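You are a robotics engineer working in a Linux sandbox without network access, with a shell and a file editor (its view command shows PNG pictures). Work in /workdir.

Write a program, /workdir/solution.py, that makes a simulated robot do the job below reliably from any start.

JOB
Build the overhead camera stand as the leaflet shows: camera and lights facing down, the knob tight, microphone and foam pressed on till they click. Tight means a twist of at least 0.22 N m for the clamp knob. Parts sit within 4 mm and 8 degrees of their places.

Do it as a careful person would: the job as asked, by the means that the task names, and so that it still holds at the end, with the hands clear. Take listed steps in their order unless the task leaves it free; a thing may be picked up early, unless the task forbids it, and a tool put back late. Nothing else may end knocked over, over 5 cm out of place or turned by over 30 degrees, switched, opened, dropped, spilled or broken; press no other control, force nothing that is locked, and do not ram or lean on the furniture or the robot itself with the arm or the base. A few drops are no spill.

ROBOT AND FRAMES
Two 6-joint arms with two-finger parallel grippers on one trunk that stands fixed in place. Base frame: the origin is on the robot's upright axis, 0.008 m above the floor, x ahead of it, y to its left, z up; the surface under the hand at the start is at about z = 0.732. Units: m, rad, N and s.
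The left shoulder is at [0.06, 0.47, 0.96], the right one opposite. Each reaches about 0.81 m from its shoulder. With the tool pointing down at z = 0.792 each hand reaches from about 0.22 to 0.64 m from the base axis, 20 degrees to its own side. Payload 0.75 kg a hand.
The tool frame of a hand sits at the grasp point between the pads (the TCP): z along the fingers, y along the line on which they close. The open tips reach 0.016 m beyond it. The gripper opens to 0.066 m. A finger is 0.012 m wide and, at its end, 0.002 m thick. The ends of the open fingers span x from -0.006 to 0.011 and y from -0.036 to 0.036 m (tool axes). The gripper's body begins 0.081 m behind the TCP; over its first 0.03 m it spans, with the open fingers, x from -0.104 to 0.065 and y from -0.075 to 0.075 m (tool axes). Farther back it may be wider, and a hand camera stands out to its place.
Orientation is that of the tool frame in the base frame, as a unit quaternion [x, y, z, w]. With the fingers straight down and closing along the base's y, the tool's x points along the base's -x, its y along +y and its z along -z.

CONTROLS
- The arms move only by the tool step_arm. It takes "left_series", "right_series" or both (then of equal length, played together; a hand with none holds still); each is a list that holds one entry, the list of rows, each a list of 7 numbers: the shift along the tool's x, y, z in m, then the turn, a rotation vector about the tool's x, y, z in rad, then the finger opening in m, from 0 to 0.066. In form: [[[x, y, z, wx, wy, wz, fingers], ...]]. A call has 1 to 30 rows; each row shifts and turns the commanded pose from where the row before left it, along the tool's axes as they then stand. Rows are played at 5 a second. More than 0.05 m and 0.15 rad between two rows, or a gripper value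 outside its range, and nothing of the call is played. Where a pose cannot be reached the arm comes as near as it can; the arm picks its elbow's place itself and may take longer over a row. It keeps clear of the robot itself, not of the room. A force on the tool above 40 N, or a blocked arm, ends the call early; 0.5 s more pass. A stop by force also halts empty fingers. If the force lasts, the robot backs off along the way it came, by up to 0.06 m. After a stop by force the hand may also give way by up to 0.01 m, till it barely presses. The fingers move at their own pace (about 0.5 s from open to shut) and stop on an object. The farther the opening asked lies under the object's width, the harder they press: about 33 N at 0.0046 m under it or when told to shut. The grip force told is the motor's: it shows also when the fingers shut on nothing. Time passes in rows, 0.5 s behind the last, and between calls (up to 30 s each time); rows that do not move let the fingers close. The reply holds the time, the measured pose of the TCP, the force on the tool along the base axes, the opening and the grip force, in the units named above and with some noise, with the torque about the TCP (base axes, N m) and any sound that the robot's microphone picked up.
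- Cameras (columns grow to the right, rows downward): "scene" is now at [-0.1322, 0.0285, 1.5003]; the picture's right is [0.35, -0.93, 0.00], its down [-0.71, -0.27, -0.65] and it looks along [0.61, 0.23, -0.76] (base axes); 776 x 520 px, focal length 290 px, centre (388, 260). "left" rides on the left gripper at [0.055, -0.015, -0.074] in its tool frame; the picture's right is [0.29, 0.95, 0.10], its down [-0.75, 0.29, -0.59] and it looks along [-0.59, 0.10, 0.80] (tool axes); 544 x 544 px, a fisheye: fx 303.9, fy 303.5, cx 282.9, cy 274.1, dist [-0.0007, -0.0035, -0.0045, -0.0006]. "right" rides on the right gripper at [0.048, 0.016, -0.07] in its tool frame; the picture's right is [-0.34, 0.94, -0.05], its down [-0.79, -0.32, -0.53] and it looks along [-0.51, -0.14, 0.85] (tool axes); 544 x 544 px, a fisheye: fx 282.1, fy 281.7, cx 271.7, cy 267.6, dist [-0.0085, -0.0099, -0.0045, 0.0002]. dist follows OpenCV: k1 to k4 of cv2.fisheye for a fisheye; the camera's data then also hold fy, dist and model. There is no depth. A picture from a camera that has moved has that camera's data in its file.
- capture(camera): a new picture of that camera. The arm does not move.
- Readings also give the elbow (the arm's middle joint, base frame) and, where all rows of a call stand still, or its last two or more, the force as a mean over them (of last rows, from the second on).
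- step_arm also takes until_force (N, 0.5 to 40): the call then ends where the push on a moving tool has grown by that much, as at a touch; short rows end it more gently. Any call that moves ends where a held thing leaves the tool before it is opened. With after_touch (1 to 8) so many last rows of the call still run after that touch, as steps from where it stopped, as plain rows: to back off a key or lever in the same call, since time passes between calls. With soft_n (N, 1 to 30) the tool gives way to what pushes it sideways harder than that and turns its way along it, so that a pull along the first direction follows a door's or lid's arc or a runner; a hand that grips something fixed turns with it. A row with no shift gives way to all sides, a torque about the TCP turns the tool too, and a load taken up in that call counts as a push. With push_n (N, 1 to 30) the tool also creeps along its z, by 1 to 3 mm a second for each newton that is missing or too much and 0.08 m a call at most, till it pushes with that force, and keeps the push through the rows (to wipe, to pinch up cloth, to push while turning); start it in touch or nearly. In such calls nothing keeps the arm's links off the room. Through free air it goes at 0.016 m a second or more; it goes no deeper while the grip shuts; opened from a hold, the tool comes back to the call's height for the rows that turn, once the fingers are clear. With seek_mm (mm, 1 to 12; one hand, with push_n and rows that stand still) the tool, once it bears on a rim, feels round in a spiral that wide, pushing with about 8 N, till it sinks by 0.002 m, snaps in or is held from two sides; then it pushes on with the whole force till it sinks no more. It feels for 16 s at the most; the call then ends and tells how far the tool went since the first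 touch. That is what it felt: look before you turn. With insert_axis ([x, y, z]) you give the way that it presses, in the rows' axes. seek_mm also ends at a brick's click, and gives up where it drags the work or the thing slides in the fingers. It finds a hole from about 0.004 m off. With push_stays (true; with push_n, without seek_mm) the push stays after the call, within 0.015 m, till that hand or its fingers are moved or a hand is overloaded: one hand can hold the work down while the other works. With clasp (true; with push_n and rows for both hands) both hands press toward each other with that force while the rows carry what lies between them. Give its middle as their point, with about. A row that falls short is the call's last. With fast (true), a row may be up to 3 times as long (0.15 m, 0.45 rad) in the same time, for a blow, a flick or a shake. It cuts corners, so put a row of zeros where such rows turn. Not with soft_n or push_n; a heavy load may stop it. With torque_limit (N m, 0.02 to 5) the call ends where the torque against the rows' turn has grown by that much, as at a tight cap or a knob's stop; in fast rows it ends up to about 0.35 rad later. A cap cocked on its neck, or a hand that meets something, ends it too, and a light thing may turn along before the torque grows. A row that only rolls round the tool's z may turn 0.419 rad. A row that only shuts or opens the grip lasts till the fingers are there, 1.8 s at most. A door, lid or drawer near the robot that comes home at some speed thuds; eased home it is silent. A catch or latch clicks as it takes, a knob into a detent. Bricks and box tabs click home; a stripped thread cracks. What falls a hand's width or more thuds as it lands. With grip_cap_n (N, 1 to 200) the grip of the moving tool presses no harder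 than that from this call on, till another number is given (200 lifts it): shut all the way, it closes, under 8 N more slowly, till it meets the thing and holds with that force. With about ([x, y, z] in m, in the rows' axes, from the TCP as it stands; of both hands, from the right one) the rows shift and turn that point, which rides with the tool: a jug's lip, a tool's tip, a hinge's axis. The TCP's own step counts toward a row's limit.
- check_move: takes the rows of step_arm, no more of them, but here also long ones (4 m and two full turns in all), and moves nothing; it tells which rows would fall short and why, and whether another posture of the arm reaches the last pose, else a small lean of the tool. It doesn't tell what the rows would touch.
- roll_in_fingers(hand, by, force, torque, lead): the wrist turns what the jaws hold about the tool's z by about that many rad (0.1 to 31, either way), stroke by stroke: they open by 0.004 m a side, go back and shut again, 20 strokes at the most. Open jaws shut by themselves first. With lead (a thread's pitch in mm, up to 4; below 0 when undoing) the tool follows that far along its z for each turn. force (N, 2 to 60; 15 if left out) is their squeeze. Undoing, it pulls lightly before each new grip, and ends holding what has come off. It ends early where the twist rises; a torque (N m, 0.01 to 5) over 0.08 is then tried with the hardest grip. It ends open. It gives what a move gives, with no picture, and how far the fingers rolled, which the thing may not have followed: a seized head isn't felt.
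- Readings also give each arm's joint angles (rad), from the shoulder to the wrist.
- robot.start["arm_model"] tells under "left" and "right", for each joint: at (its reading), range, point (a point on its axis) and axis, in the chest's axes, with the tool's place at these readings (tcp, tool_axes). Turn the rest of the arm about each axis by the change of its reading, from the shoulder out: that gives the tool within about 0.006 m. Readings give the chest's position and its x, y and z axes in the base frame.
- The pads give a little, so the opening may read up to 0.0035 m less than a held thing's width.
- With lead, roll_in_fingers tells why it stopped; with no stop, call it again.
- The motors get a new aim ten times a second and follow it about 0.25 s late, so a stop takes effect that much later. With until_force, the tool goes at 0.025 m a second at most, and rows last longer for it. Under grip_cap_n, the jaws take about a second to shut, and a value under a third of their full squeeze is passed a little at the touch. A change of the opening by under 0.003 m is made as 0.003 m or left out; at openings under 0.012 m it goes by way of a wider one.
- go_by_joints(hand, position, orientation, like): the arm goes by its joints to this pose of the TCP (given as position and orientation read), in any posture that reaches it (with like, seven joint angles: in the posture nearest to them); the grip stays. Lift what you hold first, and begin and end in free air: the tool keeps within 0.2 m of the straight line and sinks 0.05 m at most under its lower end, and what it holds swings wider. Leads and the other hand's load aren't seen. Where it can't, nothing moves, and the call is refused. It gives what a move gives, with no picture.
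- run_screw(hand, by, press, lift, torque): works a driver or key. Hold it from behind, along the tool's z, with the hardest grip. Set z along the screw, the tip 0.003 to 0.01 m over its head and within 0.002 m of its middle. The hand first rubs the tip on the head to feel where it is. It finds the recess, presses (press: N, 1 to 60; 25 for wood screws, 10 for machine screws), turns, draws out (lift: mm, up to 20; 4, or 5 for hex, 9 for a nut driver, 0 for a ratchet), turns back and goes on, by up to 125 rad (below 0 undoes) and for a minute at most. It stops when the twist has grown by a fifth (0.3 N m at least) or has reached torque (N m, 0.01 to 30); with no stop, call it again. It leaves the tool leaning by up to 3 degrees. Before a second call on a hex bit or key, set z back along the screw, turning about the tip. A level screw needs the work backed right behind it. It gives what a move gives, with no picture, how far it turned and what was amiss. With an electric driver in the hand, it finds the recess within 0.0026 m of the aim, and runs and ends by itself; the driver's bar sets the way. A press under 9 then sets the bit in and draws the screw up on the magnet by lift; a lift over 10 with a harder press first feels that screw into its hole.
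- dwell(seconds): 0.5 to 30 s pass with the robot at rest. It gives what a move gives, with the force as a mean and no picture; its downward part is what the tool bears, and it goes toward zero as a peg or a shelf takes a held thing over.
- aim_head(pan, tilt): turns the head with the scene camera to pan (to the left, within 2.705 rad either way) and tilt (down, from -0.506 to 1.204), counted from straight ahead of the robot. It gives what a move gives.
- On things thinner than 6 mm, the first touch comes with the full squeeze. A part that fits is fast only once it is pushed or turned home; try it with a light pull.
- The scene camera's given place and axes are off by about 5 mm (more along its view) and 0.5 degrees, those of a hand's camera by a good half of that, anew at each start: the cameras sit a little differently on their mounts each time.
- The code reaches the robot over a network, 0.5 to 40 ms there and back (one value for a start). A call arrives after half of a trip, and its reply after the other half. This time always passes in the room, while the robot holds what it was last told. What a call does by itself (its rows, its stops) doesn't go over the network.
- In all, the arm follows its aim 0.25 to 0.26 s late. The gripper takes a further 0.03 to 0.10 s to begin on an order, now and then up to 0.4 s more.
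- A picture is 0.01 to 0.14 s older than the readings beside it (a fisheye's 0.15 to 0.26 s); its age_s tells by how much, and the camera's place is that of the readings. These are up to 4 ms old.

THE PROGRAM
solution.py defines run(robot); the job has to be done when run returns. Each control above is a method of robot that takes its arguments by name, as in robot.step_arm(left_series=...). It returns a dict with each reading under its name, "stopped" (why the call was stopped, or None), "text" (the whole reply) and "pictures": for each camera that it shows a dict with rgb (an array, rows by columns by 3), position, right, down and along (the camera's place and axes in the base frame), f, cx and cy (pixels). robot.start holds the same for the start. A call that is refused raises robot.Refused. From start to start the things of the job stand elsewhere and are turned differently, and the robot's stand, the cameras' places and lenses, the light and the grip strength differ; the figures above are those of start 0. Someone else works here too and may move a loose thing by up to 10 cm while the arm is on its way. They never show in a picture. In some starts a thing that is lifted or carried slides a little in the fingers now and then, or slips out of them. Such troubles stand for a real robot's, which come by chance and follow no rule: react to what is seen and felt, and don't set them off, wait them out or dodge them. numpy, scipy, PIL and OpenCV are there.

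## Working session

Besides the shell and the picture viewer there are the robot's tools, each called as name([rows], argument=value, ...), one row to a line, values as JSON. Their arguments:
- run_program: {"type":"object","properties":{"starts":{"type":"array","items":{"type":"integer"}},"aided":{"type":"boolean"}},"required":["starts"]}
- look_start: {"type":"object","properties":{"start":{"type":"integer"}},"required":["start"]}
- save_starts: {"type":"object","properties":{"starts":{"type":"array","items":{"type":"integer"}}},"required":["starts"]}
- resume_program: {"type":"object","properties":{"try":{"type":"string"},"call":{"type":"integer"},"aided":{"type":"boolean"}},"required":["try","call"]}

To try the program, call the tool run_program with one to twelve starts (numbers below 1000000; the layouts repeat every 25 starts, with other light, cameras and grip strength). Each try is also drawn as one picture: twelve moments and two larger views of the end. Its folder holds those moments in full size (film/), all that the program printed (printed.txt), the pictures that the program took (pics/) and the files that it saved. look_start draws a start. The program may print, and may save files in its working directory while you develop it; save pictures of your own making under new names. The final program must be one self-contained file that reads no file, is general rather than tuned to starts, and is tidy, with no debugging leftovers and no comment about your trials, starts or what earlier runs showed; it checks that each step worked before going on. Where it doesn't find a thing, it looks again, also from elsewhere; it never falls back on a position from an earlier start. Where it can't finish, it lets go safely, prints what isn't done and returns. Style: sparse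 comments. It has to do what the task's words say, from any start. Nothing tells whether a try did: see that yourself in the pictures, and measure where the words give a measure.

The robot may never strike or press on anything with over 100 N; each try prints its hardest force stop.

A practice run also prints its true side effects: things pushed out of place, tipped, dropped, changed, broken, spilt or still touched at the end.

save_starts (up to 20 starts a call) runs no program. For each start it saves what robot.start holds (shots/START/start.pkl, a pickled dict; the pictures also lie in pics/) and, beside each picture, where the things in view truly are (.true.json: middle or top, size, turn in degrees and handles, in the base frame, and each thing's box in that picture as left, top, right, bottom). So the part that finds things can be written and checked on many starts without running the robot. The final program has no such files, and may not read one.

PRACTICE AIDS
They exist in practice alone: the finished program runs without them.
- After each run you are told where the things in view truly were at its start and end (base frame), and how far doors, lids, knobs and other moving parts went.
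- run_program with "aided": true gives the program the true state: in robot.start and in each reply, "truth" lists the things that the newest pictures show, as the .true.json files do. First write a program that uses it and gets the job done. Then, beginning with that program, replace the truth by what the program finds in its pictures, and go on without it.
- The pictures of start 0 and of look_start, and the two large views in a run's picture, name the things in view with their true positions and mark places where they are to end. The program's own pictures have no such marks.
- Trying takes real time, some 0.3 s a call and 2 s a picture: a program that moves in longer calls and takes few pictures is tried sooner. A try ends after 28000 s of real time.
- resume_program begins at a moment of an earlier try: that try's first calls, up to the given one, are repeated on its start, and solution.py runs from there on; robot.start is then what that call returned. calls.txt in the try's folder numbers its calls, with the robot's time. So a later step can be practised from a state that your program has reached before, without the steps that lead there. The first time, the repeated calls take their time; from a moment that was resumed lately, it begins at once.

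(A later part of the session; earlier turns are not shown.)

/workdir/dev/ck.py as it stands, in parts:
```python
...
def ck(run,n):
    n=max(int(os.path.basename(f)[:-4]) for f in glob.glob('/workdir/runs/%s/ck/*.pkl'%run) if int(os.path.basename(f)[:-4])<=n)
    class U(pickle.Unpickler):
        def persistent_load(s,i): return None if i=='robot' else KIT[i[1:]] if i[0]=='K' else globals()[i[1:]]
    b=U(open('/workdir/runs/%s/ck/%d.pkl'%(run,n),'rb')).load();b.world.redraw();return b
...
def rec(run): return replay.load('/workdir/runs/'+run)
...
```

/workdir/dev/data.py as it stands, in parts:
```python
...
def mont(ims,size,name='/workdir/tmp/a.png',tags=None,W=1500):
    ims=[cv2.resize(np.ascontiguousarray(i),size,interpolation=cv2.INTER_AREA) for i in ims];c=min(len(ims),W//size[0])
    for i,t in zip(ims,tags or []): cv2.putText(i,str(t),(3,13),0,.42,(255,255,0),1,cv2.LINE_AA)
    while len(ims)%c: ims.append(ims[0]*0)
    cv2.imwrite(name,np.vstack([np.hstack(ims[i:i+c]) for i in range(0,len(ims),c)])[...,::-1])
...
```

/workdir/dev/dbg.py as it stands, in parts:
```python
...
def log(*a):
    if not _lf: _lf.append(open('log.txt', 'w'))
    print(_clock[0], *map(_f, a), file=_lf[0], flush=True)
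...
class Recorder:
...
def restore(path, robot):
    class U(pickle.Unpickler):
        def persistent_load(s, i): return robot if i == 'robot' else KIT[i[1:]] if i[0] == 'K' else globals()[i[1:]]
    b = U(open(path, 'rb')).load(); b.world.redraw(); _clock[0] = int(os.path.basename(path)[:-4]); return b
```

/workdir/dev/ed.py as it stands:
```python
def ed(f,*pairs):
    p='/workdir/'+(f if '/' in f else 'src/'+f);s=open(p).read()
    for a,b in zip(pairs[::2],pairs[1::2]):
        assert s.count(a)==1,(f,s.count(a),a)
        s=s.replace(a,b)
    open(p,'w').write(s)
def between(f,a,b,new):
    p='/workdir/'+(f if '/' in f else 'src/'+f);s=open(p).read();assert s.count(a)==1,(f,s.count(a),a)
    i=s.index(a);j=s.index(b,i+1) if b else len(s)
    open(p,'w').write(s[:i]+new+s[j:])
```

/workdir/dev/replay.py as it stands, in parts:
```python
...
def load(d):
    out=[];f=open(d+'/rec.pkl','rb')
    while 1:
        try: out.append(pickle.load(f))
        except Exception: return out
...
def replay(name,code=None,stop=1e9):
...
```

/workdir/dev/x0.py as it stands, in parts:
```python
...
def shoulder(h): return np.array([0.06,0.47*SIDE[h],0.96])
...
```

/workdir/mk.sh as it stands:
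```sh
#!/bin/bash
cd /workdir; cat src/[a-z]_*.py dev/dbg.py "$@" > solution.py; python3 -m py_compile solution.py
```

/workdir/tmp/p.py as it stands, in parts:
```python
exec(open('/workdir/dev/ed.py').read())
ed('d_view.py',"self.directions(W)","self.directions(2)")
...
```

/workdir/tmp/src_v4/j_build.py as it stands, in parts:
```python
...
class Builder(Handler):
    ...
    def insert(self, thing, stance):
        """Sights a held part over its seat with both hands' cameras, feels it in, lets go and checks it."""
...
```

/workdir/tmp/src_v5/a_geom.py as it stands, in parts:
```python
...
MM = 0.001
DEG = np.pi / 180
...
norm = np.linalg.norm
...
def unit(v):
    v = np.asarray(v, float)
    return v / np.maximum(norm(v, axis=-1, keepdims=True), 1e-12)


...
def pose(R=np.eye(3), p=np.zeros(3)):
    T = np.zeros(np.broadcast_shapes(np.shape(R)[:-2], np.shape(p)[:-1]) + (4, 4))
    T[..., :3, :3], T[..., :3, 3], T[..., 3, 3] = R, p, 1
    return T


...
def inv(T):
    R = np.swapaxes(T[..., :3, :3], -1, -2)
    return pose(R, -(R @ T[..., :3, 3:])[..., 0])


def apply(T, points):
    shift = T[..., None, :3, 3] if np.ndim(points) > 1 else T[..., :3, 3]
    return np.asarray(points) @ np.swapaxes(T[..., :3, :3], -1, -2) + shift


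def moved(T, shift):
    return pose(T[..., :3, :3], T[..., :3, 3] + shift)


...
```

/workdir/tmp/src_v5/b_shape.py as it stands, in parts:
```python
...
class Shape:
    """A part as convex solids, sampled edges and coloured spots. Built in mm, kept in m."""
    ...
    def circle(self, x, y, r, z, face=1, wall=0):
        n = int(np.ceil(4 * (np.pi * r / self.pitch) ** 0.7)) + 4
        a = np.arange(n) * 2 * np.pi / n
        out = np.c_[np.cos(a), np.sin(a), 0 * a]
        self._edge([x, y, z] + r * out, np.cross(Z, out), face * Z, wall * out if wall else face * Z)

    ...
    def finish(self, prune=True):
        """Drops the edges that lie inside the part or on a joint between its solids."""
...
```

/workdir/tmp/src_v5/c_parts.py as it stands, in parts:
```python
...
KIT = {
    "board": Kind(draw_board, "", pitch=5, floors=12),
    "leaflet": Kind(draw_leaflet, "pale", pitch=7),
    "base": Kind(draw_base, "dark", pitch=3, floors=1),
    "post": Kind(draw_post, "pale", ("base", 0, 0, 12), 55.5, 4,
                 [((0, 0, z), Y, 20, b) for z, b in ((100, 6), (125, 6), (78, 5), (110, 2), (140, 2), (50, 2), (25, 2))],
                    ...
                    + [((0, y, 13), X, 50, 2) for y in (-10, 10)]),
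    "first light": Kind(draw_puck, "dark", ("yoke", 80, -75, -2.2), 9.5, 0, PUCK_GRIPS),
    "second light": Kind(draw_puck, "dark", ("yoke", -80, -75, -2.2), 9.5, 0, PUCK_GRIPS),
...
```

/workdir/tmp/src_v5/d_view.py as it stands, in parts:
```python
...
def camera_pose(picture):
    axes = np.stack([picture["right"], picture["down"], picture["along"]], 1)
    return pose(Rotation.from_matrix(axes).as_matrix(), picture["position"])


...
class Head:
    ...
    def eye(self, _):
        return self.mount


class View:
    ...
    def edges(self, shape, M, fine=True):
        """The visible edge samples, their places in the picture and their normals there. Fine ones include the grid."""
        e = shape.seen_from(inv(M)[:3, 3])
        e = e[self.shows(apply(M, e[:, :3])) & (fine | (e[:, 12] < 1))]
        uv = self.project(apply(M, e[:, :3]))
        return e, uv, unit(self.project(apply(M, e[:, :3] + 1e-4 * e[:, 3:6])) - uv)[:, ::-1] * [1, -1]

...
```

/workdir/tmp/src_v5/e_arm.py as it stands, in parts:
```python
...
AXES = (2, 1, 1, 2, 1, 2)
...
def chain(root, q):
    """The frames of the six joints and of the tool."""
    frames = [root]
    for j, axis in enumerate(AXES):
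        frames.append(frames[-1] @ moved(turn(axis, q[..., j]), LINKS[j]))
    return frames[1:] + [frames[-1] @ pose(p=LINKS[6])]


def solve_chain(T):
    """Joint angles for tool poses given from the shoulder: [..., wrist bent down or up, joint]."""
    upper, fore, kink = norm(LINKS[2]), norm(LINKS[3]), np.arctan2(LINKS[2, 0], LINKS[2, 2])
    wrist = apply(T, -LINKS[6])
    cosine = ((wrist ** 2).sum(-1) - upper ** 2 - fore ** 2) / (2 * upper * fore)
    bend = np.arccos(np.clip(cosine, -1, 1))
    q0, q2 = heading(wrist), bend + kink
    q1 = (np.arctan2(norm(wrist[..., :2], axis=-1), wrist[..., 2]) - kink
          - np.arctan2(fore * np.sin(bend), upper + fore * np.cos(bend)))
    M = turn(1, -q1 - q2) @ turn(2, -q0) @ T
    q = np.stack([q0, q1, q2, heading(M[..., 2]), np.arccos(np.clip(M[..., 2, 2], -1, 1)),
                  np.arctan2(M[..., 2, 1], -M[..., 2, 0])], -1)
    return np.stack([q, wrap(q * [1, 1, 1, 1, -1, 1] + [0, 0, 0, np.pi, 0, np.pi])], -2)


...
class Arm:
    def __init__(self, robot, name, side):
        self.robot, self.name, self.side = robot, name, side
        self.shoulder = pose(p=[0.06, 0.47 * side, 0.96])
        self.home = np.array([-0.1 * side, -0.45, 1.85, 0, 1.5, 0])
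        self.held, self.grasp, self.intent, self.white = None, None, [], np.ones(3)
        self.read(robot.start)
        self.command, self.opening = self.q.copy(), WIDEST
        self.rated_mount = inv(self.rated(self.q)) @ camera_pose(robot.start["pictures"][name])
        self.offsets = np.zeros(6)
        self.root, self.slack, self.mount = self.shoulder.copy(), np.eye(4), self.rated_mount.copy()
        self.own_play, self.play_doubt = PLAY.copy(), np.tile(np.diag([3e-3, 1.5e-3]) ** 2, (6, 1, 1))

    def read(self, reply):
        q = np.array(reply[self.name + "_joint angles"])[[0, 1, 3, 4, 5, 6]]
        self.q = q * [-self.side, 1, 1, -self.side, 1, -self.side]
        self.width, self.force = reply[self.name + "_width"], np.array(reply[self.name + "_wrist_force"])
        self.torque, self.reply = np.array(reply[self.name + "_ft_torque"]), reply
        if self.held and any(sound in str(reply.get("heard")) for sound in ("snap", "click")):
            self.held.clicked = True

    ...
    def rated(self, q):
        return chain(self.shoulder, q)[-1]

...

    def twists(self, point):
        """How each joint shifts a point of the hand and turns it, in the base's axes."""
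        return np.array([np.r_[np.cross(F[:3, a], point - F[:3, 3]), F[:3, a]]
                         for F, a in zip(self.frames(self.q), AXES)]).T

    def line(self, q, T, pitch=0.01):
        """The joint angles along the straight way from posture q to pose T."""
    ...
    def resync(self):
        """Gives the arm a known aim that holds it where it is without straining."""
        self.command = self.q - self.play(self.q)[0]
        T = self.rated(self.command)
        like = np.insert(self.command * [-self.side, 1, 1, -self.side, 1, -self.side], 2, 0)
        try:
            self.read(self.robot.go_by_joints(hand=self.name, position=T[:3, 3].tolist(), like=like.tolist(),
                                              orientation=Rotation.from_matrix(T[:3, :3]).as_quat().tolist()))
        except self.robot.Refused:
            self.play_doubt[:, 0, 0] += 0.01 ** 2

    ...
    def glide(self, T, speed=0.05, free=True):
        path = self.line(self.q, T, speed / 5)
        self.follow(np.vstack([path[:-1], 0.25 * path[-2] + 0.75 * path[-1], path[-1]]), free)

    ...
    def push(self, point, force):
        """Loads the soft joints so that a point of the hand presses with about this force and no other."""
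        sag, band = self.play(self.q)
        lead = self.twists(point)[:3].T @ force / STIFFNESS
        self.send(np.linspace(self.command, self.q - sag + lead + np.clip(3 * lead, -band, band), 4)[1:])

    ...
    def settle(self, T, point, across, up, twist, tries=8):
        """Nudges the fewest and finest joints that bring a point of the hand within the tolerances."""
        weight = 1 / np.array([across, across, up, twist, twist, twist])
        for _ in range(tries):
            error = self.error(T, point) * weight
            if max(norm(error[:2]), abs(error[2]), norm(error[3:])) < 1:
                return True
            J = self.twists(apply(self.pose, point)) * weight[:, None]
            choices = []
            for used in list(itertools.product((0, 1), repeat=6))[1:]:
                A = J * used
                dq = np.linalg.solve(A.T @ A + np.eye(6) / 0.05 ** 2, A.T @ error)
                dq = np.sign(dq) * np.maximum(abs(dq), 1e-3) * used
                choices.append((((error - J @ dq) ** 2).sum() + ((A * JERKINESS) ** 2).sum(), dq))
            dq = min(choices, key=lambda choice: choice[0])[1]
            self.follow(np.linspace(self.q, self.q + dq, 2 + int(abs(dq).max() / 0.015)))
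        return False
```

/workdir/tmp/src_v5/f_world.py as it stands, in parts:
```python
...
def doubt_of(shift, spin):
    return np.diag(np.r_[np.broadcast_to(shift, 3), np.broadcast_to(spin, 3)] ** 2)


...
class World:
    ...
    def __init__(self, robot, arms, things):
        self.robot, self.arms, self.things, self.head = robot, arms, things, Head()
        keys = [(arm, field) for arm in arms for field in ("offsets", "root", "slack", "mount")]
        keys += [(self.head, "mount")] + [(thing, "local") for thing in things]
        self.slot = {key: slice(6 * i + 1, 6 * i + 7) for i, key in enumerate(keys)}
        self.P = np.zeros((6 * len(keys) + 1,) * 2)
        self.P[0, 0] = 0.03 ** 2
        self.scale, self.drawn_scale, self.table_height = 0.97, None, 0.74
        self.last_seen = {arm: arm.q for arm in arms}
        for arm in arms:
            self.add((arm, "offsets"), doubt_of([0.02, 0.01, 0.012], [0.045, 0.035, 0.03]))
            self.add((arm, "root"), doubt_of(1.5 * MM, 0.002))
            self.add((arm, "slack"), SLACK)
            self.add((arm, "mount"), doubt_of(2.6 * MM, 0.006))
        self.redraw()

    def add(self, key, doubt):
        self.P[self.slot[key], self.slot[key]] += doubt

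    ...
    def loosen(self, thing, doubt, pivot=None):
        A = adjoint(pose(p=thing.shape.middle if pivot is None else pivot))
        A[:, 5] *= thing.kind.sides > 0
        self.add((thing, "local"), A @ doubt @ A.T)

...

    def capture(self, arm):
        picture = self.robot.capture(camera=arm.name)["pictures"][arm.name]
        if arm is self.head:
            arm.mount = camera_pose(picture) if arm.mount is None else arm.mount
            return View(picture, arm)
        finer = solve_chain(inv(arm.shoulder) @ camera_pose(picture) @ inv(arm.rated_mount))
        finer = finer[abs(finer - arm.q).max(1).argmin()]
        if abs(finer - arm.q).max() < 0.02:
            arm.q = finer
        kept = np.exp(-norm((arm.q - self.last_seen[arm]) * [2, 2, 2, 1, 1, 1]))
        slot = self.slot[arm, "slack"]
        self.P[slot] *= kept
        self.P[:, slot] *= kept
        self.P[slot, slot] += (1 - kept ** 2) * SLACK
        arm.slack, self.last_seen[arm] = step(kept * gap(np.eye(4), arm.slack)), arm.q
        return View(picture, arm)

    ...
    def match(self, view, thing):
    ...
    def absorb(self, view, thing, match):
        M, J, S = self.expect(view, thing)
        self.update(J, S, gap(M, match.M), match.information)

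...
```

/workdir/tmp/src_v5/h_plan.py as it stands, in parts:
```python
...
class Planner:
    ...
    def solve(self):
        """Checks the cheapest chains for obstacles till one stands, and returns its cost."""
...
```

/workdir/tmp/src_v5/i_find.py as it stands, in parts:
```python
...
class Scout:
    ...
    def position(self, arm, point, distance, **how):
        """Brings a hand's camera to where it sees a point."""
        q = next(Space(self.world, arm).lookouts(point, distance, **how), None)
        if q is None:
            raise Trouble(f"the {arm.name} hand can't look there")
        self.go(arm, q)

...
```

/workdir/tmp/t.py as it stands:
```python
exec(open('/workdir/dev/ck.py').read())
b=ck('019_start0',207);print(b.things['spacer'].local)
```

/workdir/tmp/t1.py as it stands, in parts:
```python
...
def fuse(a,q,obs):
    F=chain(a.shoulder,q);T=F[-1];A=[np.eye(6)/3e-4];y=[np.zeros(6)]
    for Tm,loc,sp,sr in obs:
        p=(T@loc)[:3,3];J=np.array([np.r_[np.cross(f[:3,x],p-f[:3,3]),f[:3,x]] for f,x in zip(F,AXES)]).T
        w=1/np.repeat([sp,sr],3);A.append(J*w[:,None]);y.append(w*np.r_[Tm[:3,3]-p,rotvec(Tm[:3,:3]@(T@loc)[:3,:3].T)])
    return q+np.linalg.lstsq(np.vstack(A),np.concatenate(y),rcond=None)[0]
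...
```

```bash
cd /workdir && cat > tmp/t2.py <<'E'
exec(open('/workdir/tmp/t1.py').read().split('for s in (51')[0])
rows=[]
for f in sorted(glob.glob('/workdir/tmp/m_*.pkl')):
    run=os.path.basename(f)[2:-4];R=rec(run);b=ck(run,800);D=pickle.load(open(f,'rb'))
    L=open('/workdir/runs/%s/log.txt'%run).read().split('\n');touch=[int(l.split()[0]) for l in L if len(l.split())>3 and l.split()[2] in('h','closed','knob','press')]
    for a in b.arms:
        raw={};sg=np.zeros(6);q0=None
        for n,(name,k,r) in enumerate(R[:1750]):
            if not isinstance(r,dict): continue
            if name!='capture':
                a.read(r);last=r
                if q0 is not None: sg=np.clip(sg+(a.q-q0)/2e-3,-1,1)
                q0=a.q
            elif k['camera']==a.name:
                tau=a.twists(a.pose[:3,3]).T@np.r_[a.force,a.torque]
                raw[n]=(fuse(a,a.q,[(pose(Rotation.from_quat(last[a.name+'_orientation']).as_matrix(),last[a.name+'_position']),np.eye(4),1e-4,1e-3)]),sg,tau)
        prev={};used=set()
        for o in sorted(D,key=lambda o:(o['meta']['call'],-o['count'])):
            if o['meta']['cam']!=a.name or o['parent'] in('left','right') or o['score']<0.6 or o['count']<30: continue
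            n=o['meta']['call'];p=prev.get(o['name']);prev[o['name']]=o
            if not p or n in used: continue
            m=p['meta']['call']
            if n-m>12 or n==m or abs(raw[n][0]-raw[m][0]).max()>0.25 or any(m<t<=n for t in touch): continue
            used.add(n);mid=b.things[o['name']].shape.middle;P2=apply(o['M'],mid)
            def r_(dq): return (unit(apply(inv(a.eye(raw[n][0]+dq))@a.eye(raw[m][0])@p['M'],mid))-unit(P2))[:2]*norm(P2)*1e3
            y=r_(0);J=np.array([(r_(1e-3*e)-y) for e in np.eye(6)]).T
            if norm(y)<3: rows.append((y,J*(raw[n][1]-raw[m][1]),J*(raw[n][2]-raw[m][2]),J*(raw[n][0]-raw[m][0])))
y=np.concatenate([r[0] for r in rows]);print(len(rows),y.std())
for use in ((1,),(2,),(3,),(1,2),(1,3)):
    A=np.vstack([np.hstack([r[i] for i in use]) for r in rows]);c=np.linalg.lstsq(A,-y,rcond=None)[0];e=(y+A@c).std();print(use,c,'+-',e*np.sqrt(np.diag(np.linalg.inv(A.T@A))),e)
E
python3 tmp/t2.py
```

```text
291 0.5604578559380969
(1,) [-0.14 -0.28 -0.33 -0.52 -0.59  0.1 ] +- [0.05 0.09 0.08 0.11 0.09 0.28] 0.5292640658555605
(2,) [-0.06  0.13 -0.29  0.35 -0.03 -4.77] +- [0.11 0.07 0.1  0.59 0.15 5.13] 0.5532342046157979
(3,) [ -2.35  -6.45  -6.24 -11.43  -9.29  -1.5 ] +- [ 2.22  2.5   2.13  5.21  2.34 10.6 ] 0.5506731871440791
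(1, 2) [-0.15 -0.1  -0.4  -0.54 -0.57  0.13 -0.1   0.21 -0.3   0.14 -0.04 -6.65] +- [0.05 0.11 0.09 0.11 0.1  0.29 0.1  0.08 0.11 0.58 0.15 5.08] 0.5217106636397445
(1, 3) [-0.15 -0.24 -0.28 -0.5  -0.58  0.09  0.28 -2.88 -2.32 -3.07 -1.07 -0.76] +- [ 0.06  0.1   0.1   0.12  0.12  0.31  2.32  2.72  2.35  5.38  3.02 10.96] 0.528491882382611
```

```bash
cd /workdir && cat > dev/x1.py <<'E'
def run(robot):
    sys.path.insert(0,'/workdir/dev');import replay
    R=replay.load('/workdir/runs/021_start60')
    r=Recorder(robot);b=restore('/workdir/runs/021_start60/ck/800.pkl',r);left,arm=b.arms
    for a in b.arms: a.read(R[819][2])
    left.opening=0;arm.resync();left.resync()
    base=b.base;rng=np.random.default_rng(0);out=[]
    def shot():
        p=robot.capture(camera='right')['pictures']['right'];v=View(p,arm);b.world.loosen(base,doubt_of(MM,.005));m=b.world.match(v,base);b.world.absorb(v,base,m)
        return m.M,m.score,camera_pose(p),p['age_s'],arm.reply
    for el in (40,65):
        b.position(arm,b.things['battery'].middle,0.14,elevation=el*DEG);T=arm.pose
        for i in range(16):
            s1=shot();arm.read(robot.dwell(seconds=0.5));out.append((el,s1,shot()))
            arm.glide(moved(T,rng.normal(size=3)*4*MM))
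    pickle.dump(out,open('/workdir/tmp/lag.pkl','wb'))
E
./mk.sh dev/x1.py
```

```text
(no output)
```

resume_program(try="021_start60", call=820)

```text
start 60: the program ran to its end; ended at 1372 s after 135 calls; force stops 0; side effects: stand weight is still touched; picture: runs/030_start60/film.png
truly, at the start (base frame, m): stand base middle [0.432, -0.025, 0.781], turned -175.0 degrees; post middle [0.592, -0.024, 0.759], turned -39.0 degrees; lamp yoke middle [0.658, 0.292, 0.763], turned -178.0 degrees; spacer block middle [0.476, 0.293, 0.756], turned -101.0 degrees; boom middle [0.484, -0.269, 0.768], turned 139.0 degrees; washer middle [0.477, 0.194, 0.757], turned -58.0 degrees; counterweight middle [0.404, 0.281, 0.758], turned 119.0 degrees; camera middle [0.408, -0.39, 0.763], turned 42.0 degrees; puck light middle [0.312, 0.141, 0.755], turned -123.0 degrees; puck light middle [0.331, 0.36, 0.755], turned -3.0 degrees; spare battery middle [0.623, -0.289, 0.758], turned 58.0 degrees; clamp knob middle [0.631, 0.079, 0.759], turned -120.0 degrees; microphone middle [0.401, -0.242, 0.758], turned -174.0 degrees; foam windshield middle [0.63, -0.182, 0.761], turned -73.0 degrees; painting t-shirt middle [0.531, -0.776, 0.767], its own corners (two of the hem, then the upper outer ends) [[0.548, -0.785, 0.743], [0.517, -0.725, 0.743], [0.496, -0.688, 0.747], [0.593, -0.852, 0.742]], the middle of its top edge [0.535, -0.661, 0.743], 24% lying open
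truly, at the end (base frame, m): stand base middle [0.432, -0.024, 0.781], turned -174.0 degrees; post middle [0.438, -0.081, 0.866], turned -84.0 degrees; lamp yoke middle [0.434, -0.042, 0.913], turned -175.0 degrees; spacer block middle [0.437, -0.081, 0.93], turned -85.0 degrees; boom middle [0.435, -0.056, 0.952], turned -175.0 degrees; counterweight middle [0.406, 0.282, 0.775], turned 115.0 degrees; camera middle [0.408, -0.39, 0.763], turned 42.0 degrees; puck light middle [0.507, -0.004, 0.913], turned -58.0 degrees; puck light middle [0.356, -0.017, 0.913], turned -163.0 degrees; spare battery middle [0.38, -0.088, 0.772], turned -174.0 degrees; clamp knob middle [0.438, -0.081, 0.97], turned 163.0 degrees; microphone middle [0.401, -0.242, 0.758], turned -177.0 degrees; camera stand board middle [0.504, -0.029, 0.75], turned -92.0 degrees
```

```bash
cd /workdir && cat > tmp/t3.py <<'E'
exec(open('/workdir/tmp/t1.py').read().split('for s in (51')[0])
b=ck('021_start60',800);a=b.arms[1];out=pickle.load(open('/workdir/tmp/lag.pkl','rb'));mid=np.array([.06,0,.02]);prev=None;E=collections.defaultdict(list)
def d(M1,M2): P,P2=apply(M1,mid),apply(M2,mid);return (unit(P)-unit(P2))[:2]*norm(P2)*1e3
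for el,*ss in out:
    cur={}
    for i,(M,sc,C,age,r) in enumerate(ss):
        a.read(r);T=pose(Rotation.from_quat(r['right_orientation']).as_matrix(),r['right_position'])
        f=solve_chain(inv(a.shoulder)@C@inv(a.rated_mount));f=f[abs(f-a.q).max(1).argmin()]
        for k,q in (('cam',f),('joints',a.q),('tcp',fuse(a,a.q,[(T,np.eye(4),1e-4,1e-3)]))): cur[i,k]=(a.eye(q),M)
    print(el,'age %.2f'%ss[0][3],'moved',d(ss[0][0],ss[1][0]),'read',(np.array(ss[1][4]['right_position'])-ss[0][4]['right_position'])*1e3,'cam',d(inv(ss[1][2])@ss[0][2]@M,M),end=' ')
    if prev and prev[0]==el:
        for k in cur: E[k].append(d(inv(cur[k][0])@prev[1][k][0]@prev[1][k][1],cur[k][1]))
        print('pred',E[1,'cam'][-1],E[1,'tcp'][-1],end='')
    print();prev=el,cur
for k,v in E.items(): print(k,np.std(v,0))
E
python3 tmp/t3.py
```

```text
40 age 0.21 moved [-0.85  0.57] read [ 1.3 -0.2  0.5] cam [ 1.21 -0.66] 
40 age 0.22 moved [-0.12  0.33] read [0. 0. 0.] cam [-0.01 -0.02] pred [-0.12 -0.05] [-0.37  0.01]
40 age 0.22 moved [-0.6   0.62] read [0.  0.1 0. ] cam [-0.08 -0.11] pred [0.1  0.22] [ 0.   -0.14]
40 age 0.20 moved [-0.26  0.12] read [0.1 0.  0. ] cam [ 0.   -0.01] pred [ 0.07 -0.33] [-0.09 -0.07]
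40 age 0.22 moved [1.34 0.17] read [-0.2  0.5  0.1] cam [-0.48 -0.24] pred [-0.12  0.22] [-0.03  0.12]
40 age 0.22 moved [ 0.12 -0.37] read [ 0.   0.  -0.1] cam [0.03 0.08] pred [ 0.11 -0.  ] [0.04 0.13]
40 age 0.22 moved [-0.93  0.2 ] read [ 0.   0.1 -0.1] cam [-0.07  0.03] pred [-0.11 -0.21] [ 0.27 -0.09]
40 age 0.23 moved [0.29 0.26] read [0. 0. 0.] cam [-0.02  0.04] pred [-0.01  0.14] [-0.15  0.07]
40 age 0.21 moved [-0.34  0.12] read [-0.1  0.1  0. ] cam [-0.15  0.06] pred [ 0.27 -0.04] [ 0.27 -0.12]
40 age 0.23 moved [-0.07 -0.09] read [ 0.   0.1 -0.1] cam [ 0.02 -0.02] pred [-0.31 -0.25] [-0.29 -0.07]
40 age 0.21 moved [ 0.23 -0.31] read [-0.1  0.   0. ] cam [-0.08  0.04] pred [0.27 0.14] [-0.12  0.16]
40 age 0.22 moved [-0.04  0.07] read [0. 0. 0.] cam [ 0.09 -0.03] pred [-0.28  0.17] [ 0.13 -0.03]
40 age 0.22 moved [-0.5   0.06] read [0. 0. 0.] cam [-0.   0.1] pred [ 0.02 -0.06] [0.23 0.11]
40 age 0.20 moved [ 0.33 -0.17] read [-0.1  0.   0. ] cam [0. 0.] pred [ 0.1  -0.13] [-0.3  -0.02]
40 age 0.22 moved [-0.29  0.36] read [0.1 0.  0.3] cam [ 0.09 -0.38] pred [0.05 0.02] [ 0.13 -0.13]
40 age 0.22 moved [0.37 0.63] read [0.1 0.  0. ] cam [-0.02 -0.04] pred [-0.14 -0.05] [-0.11 -0.02]
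65 age 0.23 moved [-0.09  0.42] read [0. 0. 0.] cam [-0.01 -0.01] 
65 age 0.22 moved [ 0.22 -0.9 ] read [0.1 0.  0. ] cam [-0.02 -0.02] pred [ 0.   -0.35] [0.1  0.01]
65 age 0.21 moved [0.03 0.38] read [0. 0. 0.] cam [-0.07 -0.06] pred [-0.06  0.27] [0.03 0.01]
65 age 0.22 moved [-0.68  0.59] read [-0.3 -0.1 -0.1] cam [ 0.23 -0.3 ] pred [ 0.15 -0.07] [0.15 0.04]
65 age 0.22 moved [0.49 0.32] read [ 0.   0.  -0.1] cam [-0.01 -0.03] pred [-0.37 -0.1 ] [-0.36 -0.09]
65 age 0.21 moved [-0.19  0.12] read [ 0.   0.  -0.1] cam [-0.   -0.01] pred [ 0.41 -0.01] [0.31 0.05]
65 age 0.21 moved [-0.02 -0.13] read [0.1 0.  0. ] cam [-0.  0.] pred [-0.13  0.11] [0.13 0.  ]
65 age 0.23 moved [ 0.03 -0.17] read [0. 0. 0.] cam [-0.07  0.06] pred [-0.2 -0. ] [-0.1  -0.11]
65 age 0.21 moved [-0.37  0.74] read [ 0.   0.  -0.1] cam [ 0.07 -0.07] pred [0.44 0.23] [-0.12  0.15]
65 age 0.22 moved [0.68 0.09] read [ 0.3 -0.2  0.2] cam [-0.36 -0.04] pred [-0.12 -0.09] [-0.18  0.1 ]
65 age 0.23 moved [-1.02  0.19] read [0. 0. 0.] cam [-0.03 -0.07] pred [-0.18 -0.19] [-0.05 -0.09]
65 age 0.21 moved [ 0.08 -0.27] read [0.  0.1 0. ] cam [-0.07  0.06] pred [0.12 0.15] [ 0.33 -0.16]
65 age 0.20 moved [1.26 0.28] read [ 1.  -0.6  0.3] cam [-1.39  0.24] pred [-0.18 -0.06] [-0.3   0.05]
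65 age 0.23 moved [-0.34  0.11] read [0. 0. 0.] cam [-0.01 -0.01] pred [-0.08  0.19] [0.11 0.11]
65 age 0.20 moved [ 0.73 -0.64] read [0.1 0.  0.1] cam [0.07 0.07] pred [0.17 0.07] [-0.11 -0.  ]
65 age 0.22 moved [-0.09 -0.15] read [0.1 0.  0. ] cam [0.   0.01] pred [-0.01 -0.31] [ 0.27 -0.03]
(0, 'cam') [0.76 0.47]
(0, 'joints') [0.88 0.62]
(0, 'tcp') [0.83 0.5 ]
(1, 'cam') [0.19 0.17]
(1, 'joints') [0.37 0.48]
(1, 'tcp') [0.2  0.09]
```

```bash
cd /workdir && cat > tmp/e.py <<'E'
exec(open('/workdir/dev/ed.py').read())
ed('e_arm.py','''        q = np.array(reply[self.name + "_joint angles"])[[0, 1, 3, 4, 5, 6]]
        self.q = q * [-self.side, 1, 1, -self.side, 1, -self.side]
''','''        """Takes in a reply; the tool's position refines the coarsely rounded joint angles."""
        q = np.delete(reply[self.name + "_joint angles"], 2) * self.signs
        frames = chain(self.shoulder, q)
        J = twists(frames, frames[-1][:3, 3])[:3]
        self.q = q + J.T @ np.linalg.solve(J @ J.T + 0.04 * np.eye(3), reply[self.name + "_position"] - frames[-1][:3, 3])
''','''        self.shoulder = pose(p=[0.06, 0.47 * side, 0.96])
''','''        self.shoulder, self.signs = pose(p=[0.06, 0.47 * side, 0.96]), np.array([-side, 1, 1, -side, 1, -side])
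''','self.command * [-self.side, 1, 1, -self.side, 1, -self.side]','self.command * self.signs',
'''    def twists(self, point):
        """How each joint shifts a point of the hand and turns it, in the base's axes."""
        return np.array([np.r_[np.cross(F[:3, a], point - F[:3, 3]), F[:3, a]]
                         for F, a in zip(self.frames(self.q), AXES)]).T

''','','''def solve_chain(T):''','''def twists(frames, point):
    """How each joint shifts a point of the hand and turns it, in the base's axes."""
    return np.array([np.r_[np.cross(F[:3, a], point - F[:3, 3]), F[:3, a]] for F, a in zip(frames, AXES)]).T


def solve_chain(T):''','self.twists(point)[:3]','twists(self.frames(self.q), point)[:3]','self.twists(apply(self.pose, point))','twists(self.frames(self.q), apply(self.pose, point))',
'''        self.rated_mount = inv(self.rated(self.q)) @ camera_pose(robot.start["pictures"][name])
        self.offsets = np.zeros(6)
        self.root, self.slack, self.mount = self.shoulder.copy(), np.eye(4), self.rated_mount.copy()
''','''        self.mount = inv(self.rated(self.q)) @ camera_pose(robot.start["pictures"][name])
        self.offsets, self.root, self.slack = np.zeros(6), self.shoulder, np.eye(4)
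''')
between('f_world.py','    def capture(self, arm):','        kept = np.exp','''    def capture(self, arm):
        """A picture taken at rest, since it is older than the readings."""
        if any(each.reply is not self.rest for each in self.arms):
            self.rest = self.robot.dwell(seconds=0.5)
            for each in self.arms:
                each.read(self.rest)
        picture = self.robot.capture(camera=arm.name)["pictures"][arm.name]
        if arm is self.head:
            arm.mount = camera_pose(picture) if arm.mount is None else arm.mount
            return View(picture, arm)
''')
ed('f_world.py','self.last_seen = {arm: arm.q for arm in arms}','self.last_seen, self.rest = {arm: arm.q for arm in arms}, None')
E
python3 tmp/e.py; cat >> dev/ck.py <<'E'
_ck=ck
def ck(run,n):
    b=_ck(run,n);b.world.rest=None
    for a in b.arms: a.signs=np.array([-a.side,1,1,-a.side,1,-a.side])
    return b
def mview(o):
    class C: q=None;white=o['white']
    rgb=cv2.imread(o['meta']['file'])[...,::-1].copy();v=View(dict(o['meta'],rgb=rgb),C);v.rgb=rgb;v.blockers=np.split(o['blockers'].astype(float),np.cumsum(o['sizes'])[:-1]);return v
def crop(v,uvs,size=370,pad=14):
    al=uvs[0];c=(al.min(0)+al.max(0))/2;r=np.ptp(al,axis=0).max()/2+pad;z=size/2/r
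    im=cv2.warpAffine((255*(v.rgb/255.)**.7).astype('u1'),np.array([[z,0,size/2-z*c[0]],[0,z,size/2-z*c[1]]]),(size,size),flags=cv2.INTER_CUBIC)
    for uv,col in zip(uvs,((255,0,255),(0,255,255))):
        for u in (uv-c)*z+size/2: cv2.circle(im,(int(u[0]*16),int(u[1]*16)),12,col,-1,cv2.LINE_AA,4)
    return im
def shape_of(name,scale,draw=None):
    m=Shape(scale,KIT[name].pitch);(draw or KIT[name].draw)(m);return m.finish()
def dumps(): return [dict(o,run=os.path.basename(f)[2:-4]) for f in sorted(glob.glob('/workdir/tmp/m_*.pkl')) for o in pickle.load(open(f,'rb'))]
E
sed -i 's/        def capture(camera): return {.pictures.:{c:p}}/&\n        def dwell(seconds): return b.arms[0].reply/' dev/ck.py
cat > tmp/t1.py <<'E'
exec(open('/workdir/dev/ck.py').read())
D=dumps();ims=[];rng=np.random.default_rng(1)
for nm,k in (('battery',8),('camera',2),('first light',2)):
    S=[o for o in D if o['name']==nm and norm(o['M'][:3,3])<0.15 and o['count']>50];runs=sorted({o['run'] for o in S})
    for i in range(k):
        s=[o for o in S if o['run']==runs[i%len(runs)]];o=s[rng.integers(len(s))];v=mview(o);ims.append(crop(v,[v.edges(shape_of(nm,o['scale']),o['M'])[1]]))
mont(ims,(370,370))
E
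python3 tmp/t1.py; cat tmp/d?.txt | tail -4
```

```text
021_start56 call 1570 step_arm
021_start56 1263
021_start55 call 1400 step_arm
021_start55 1013
```

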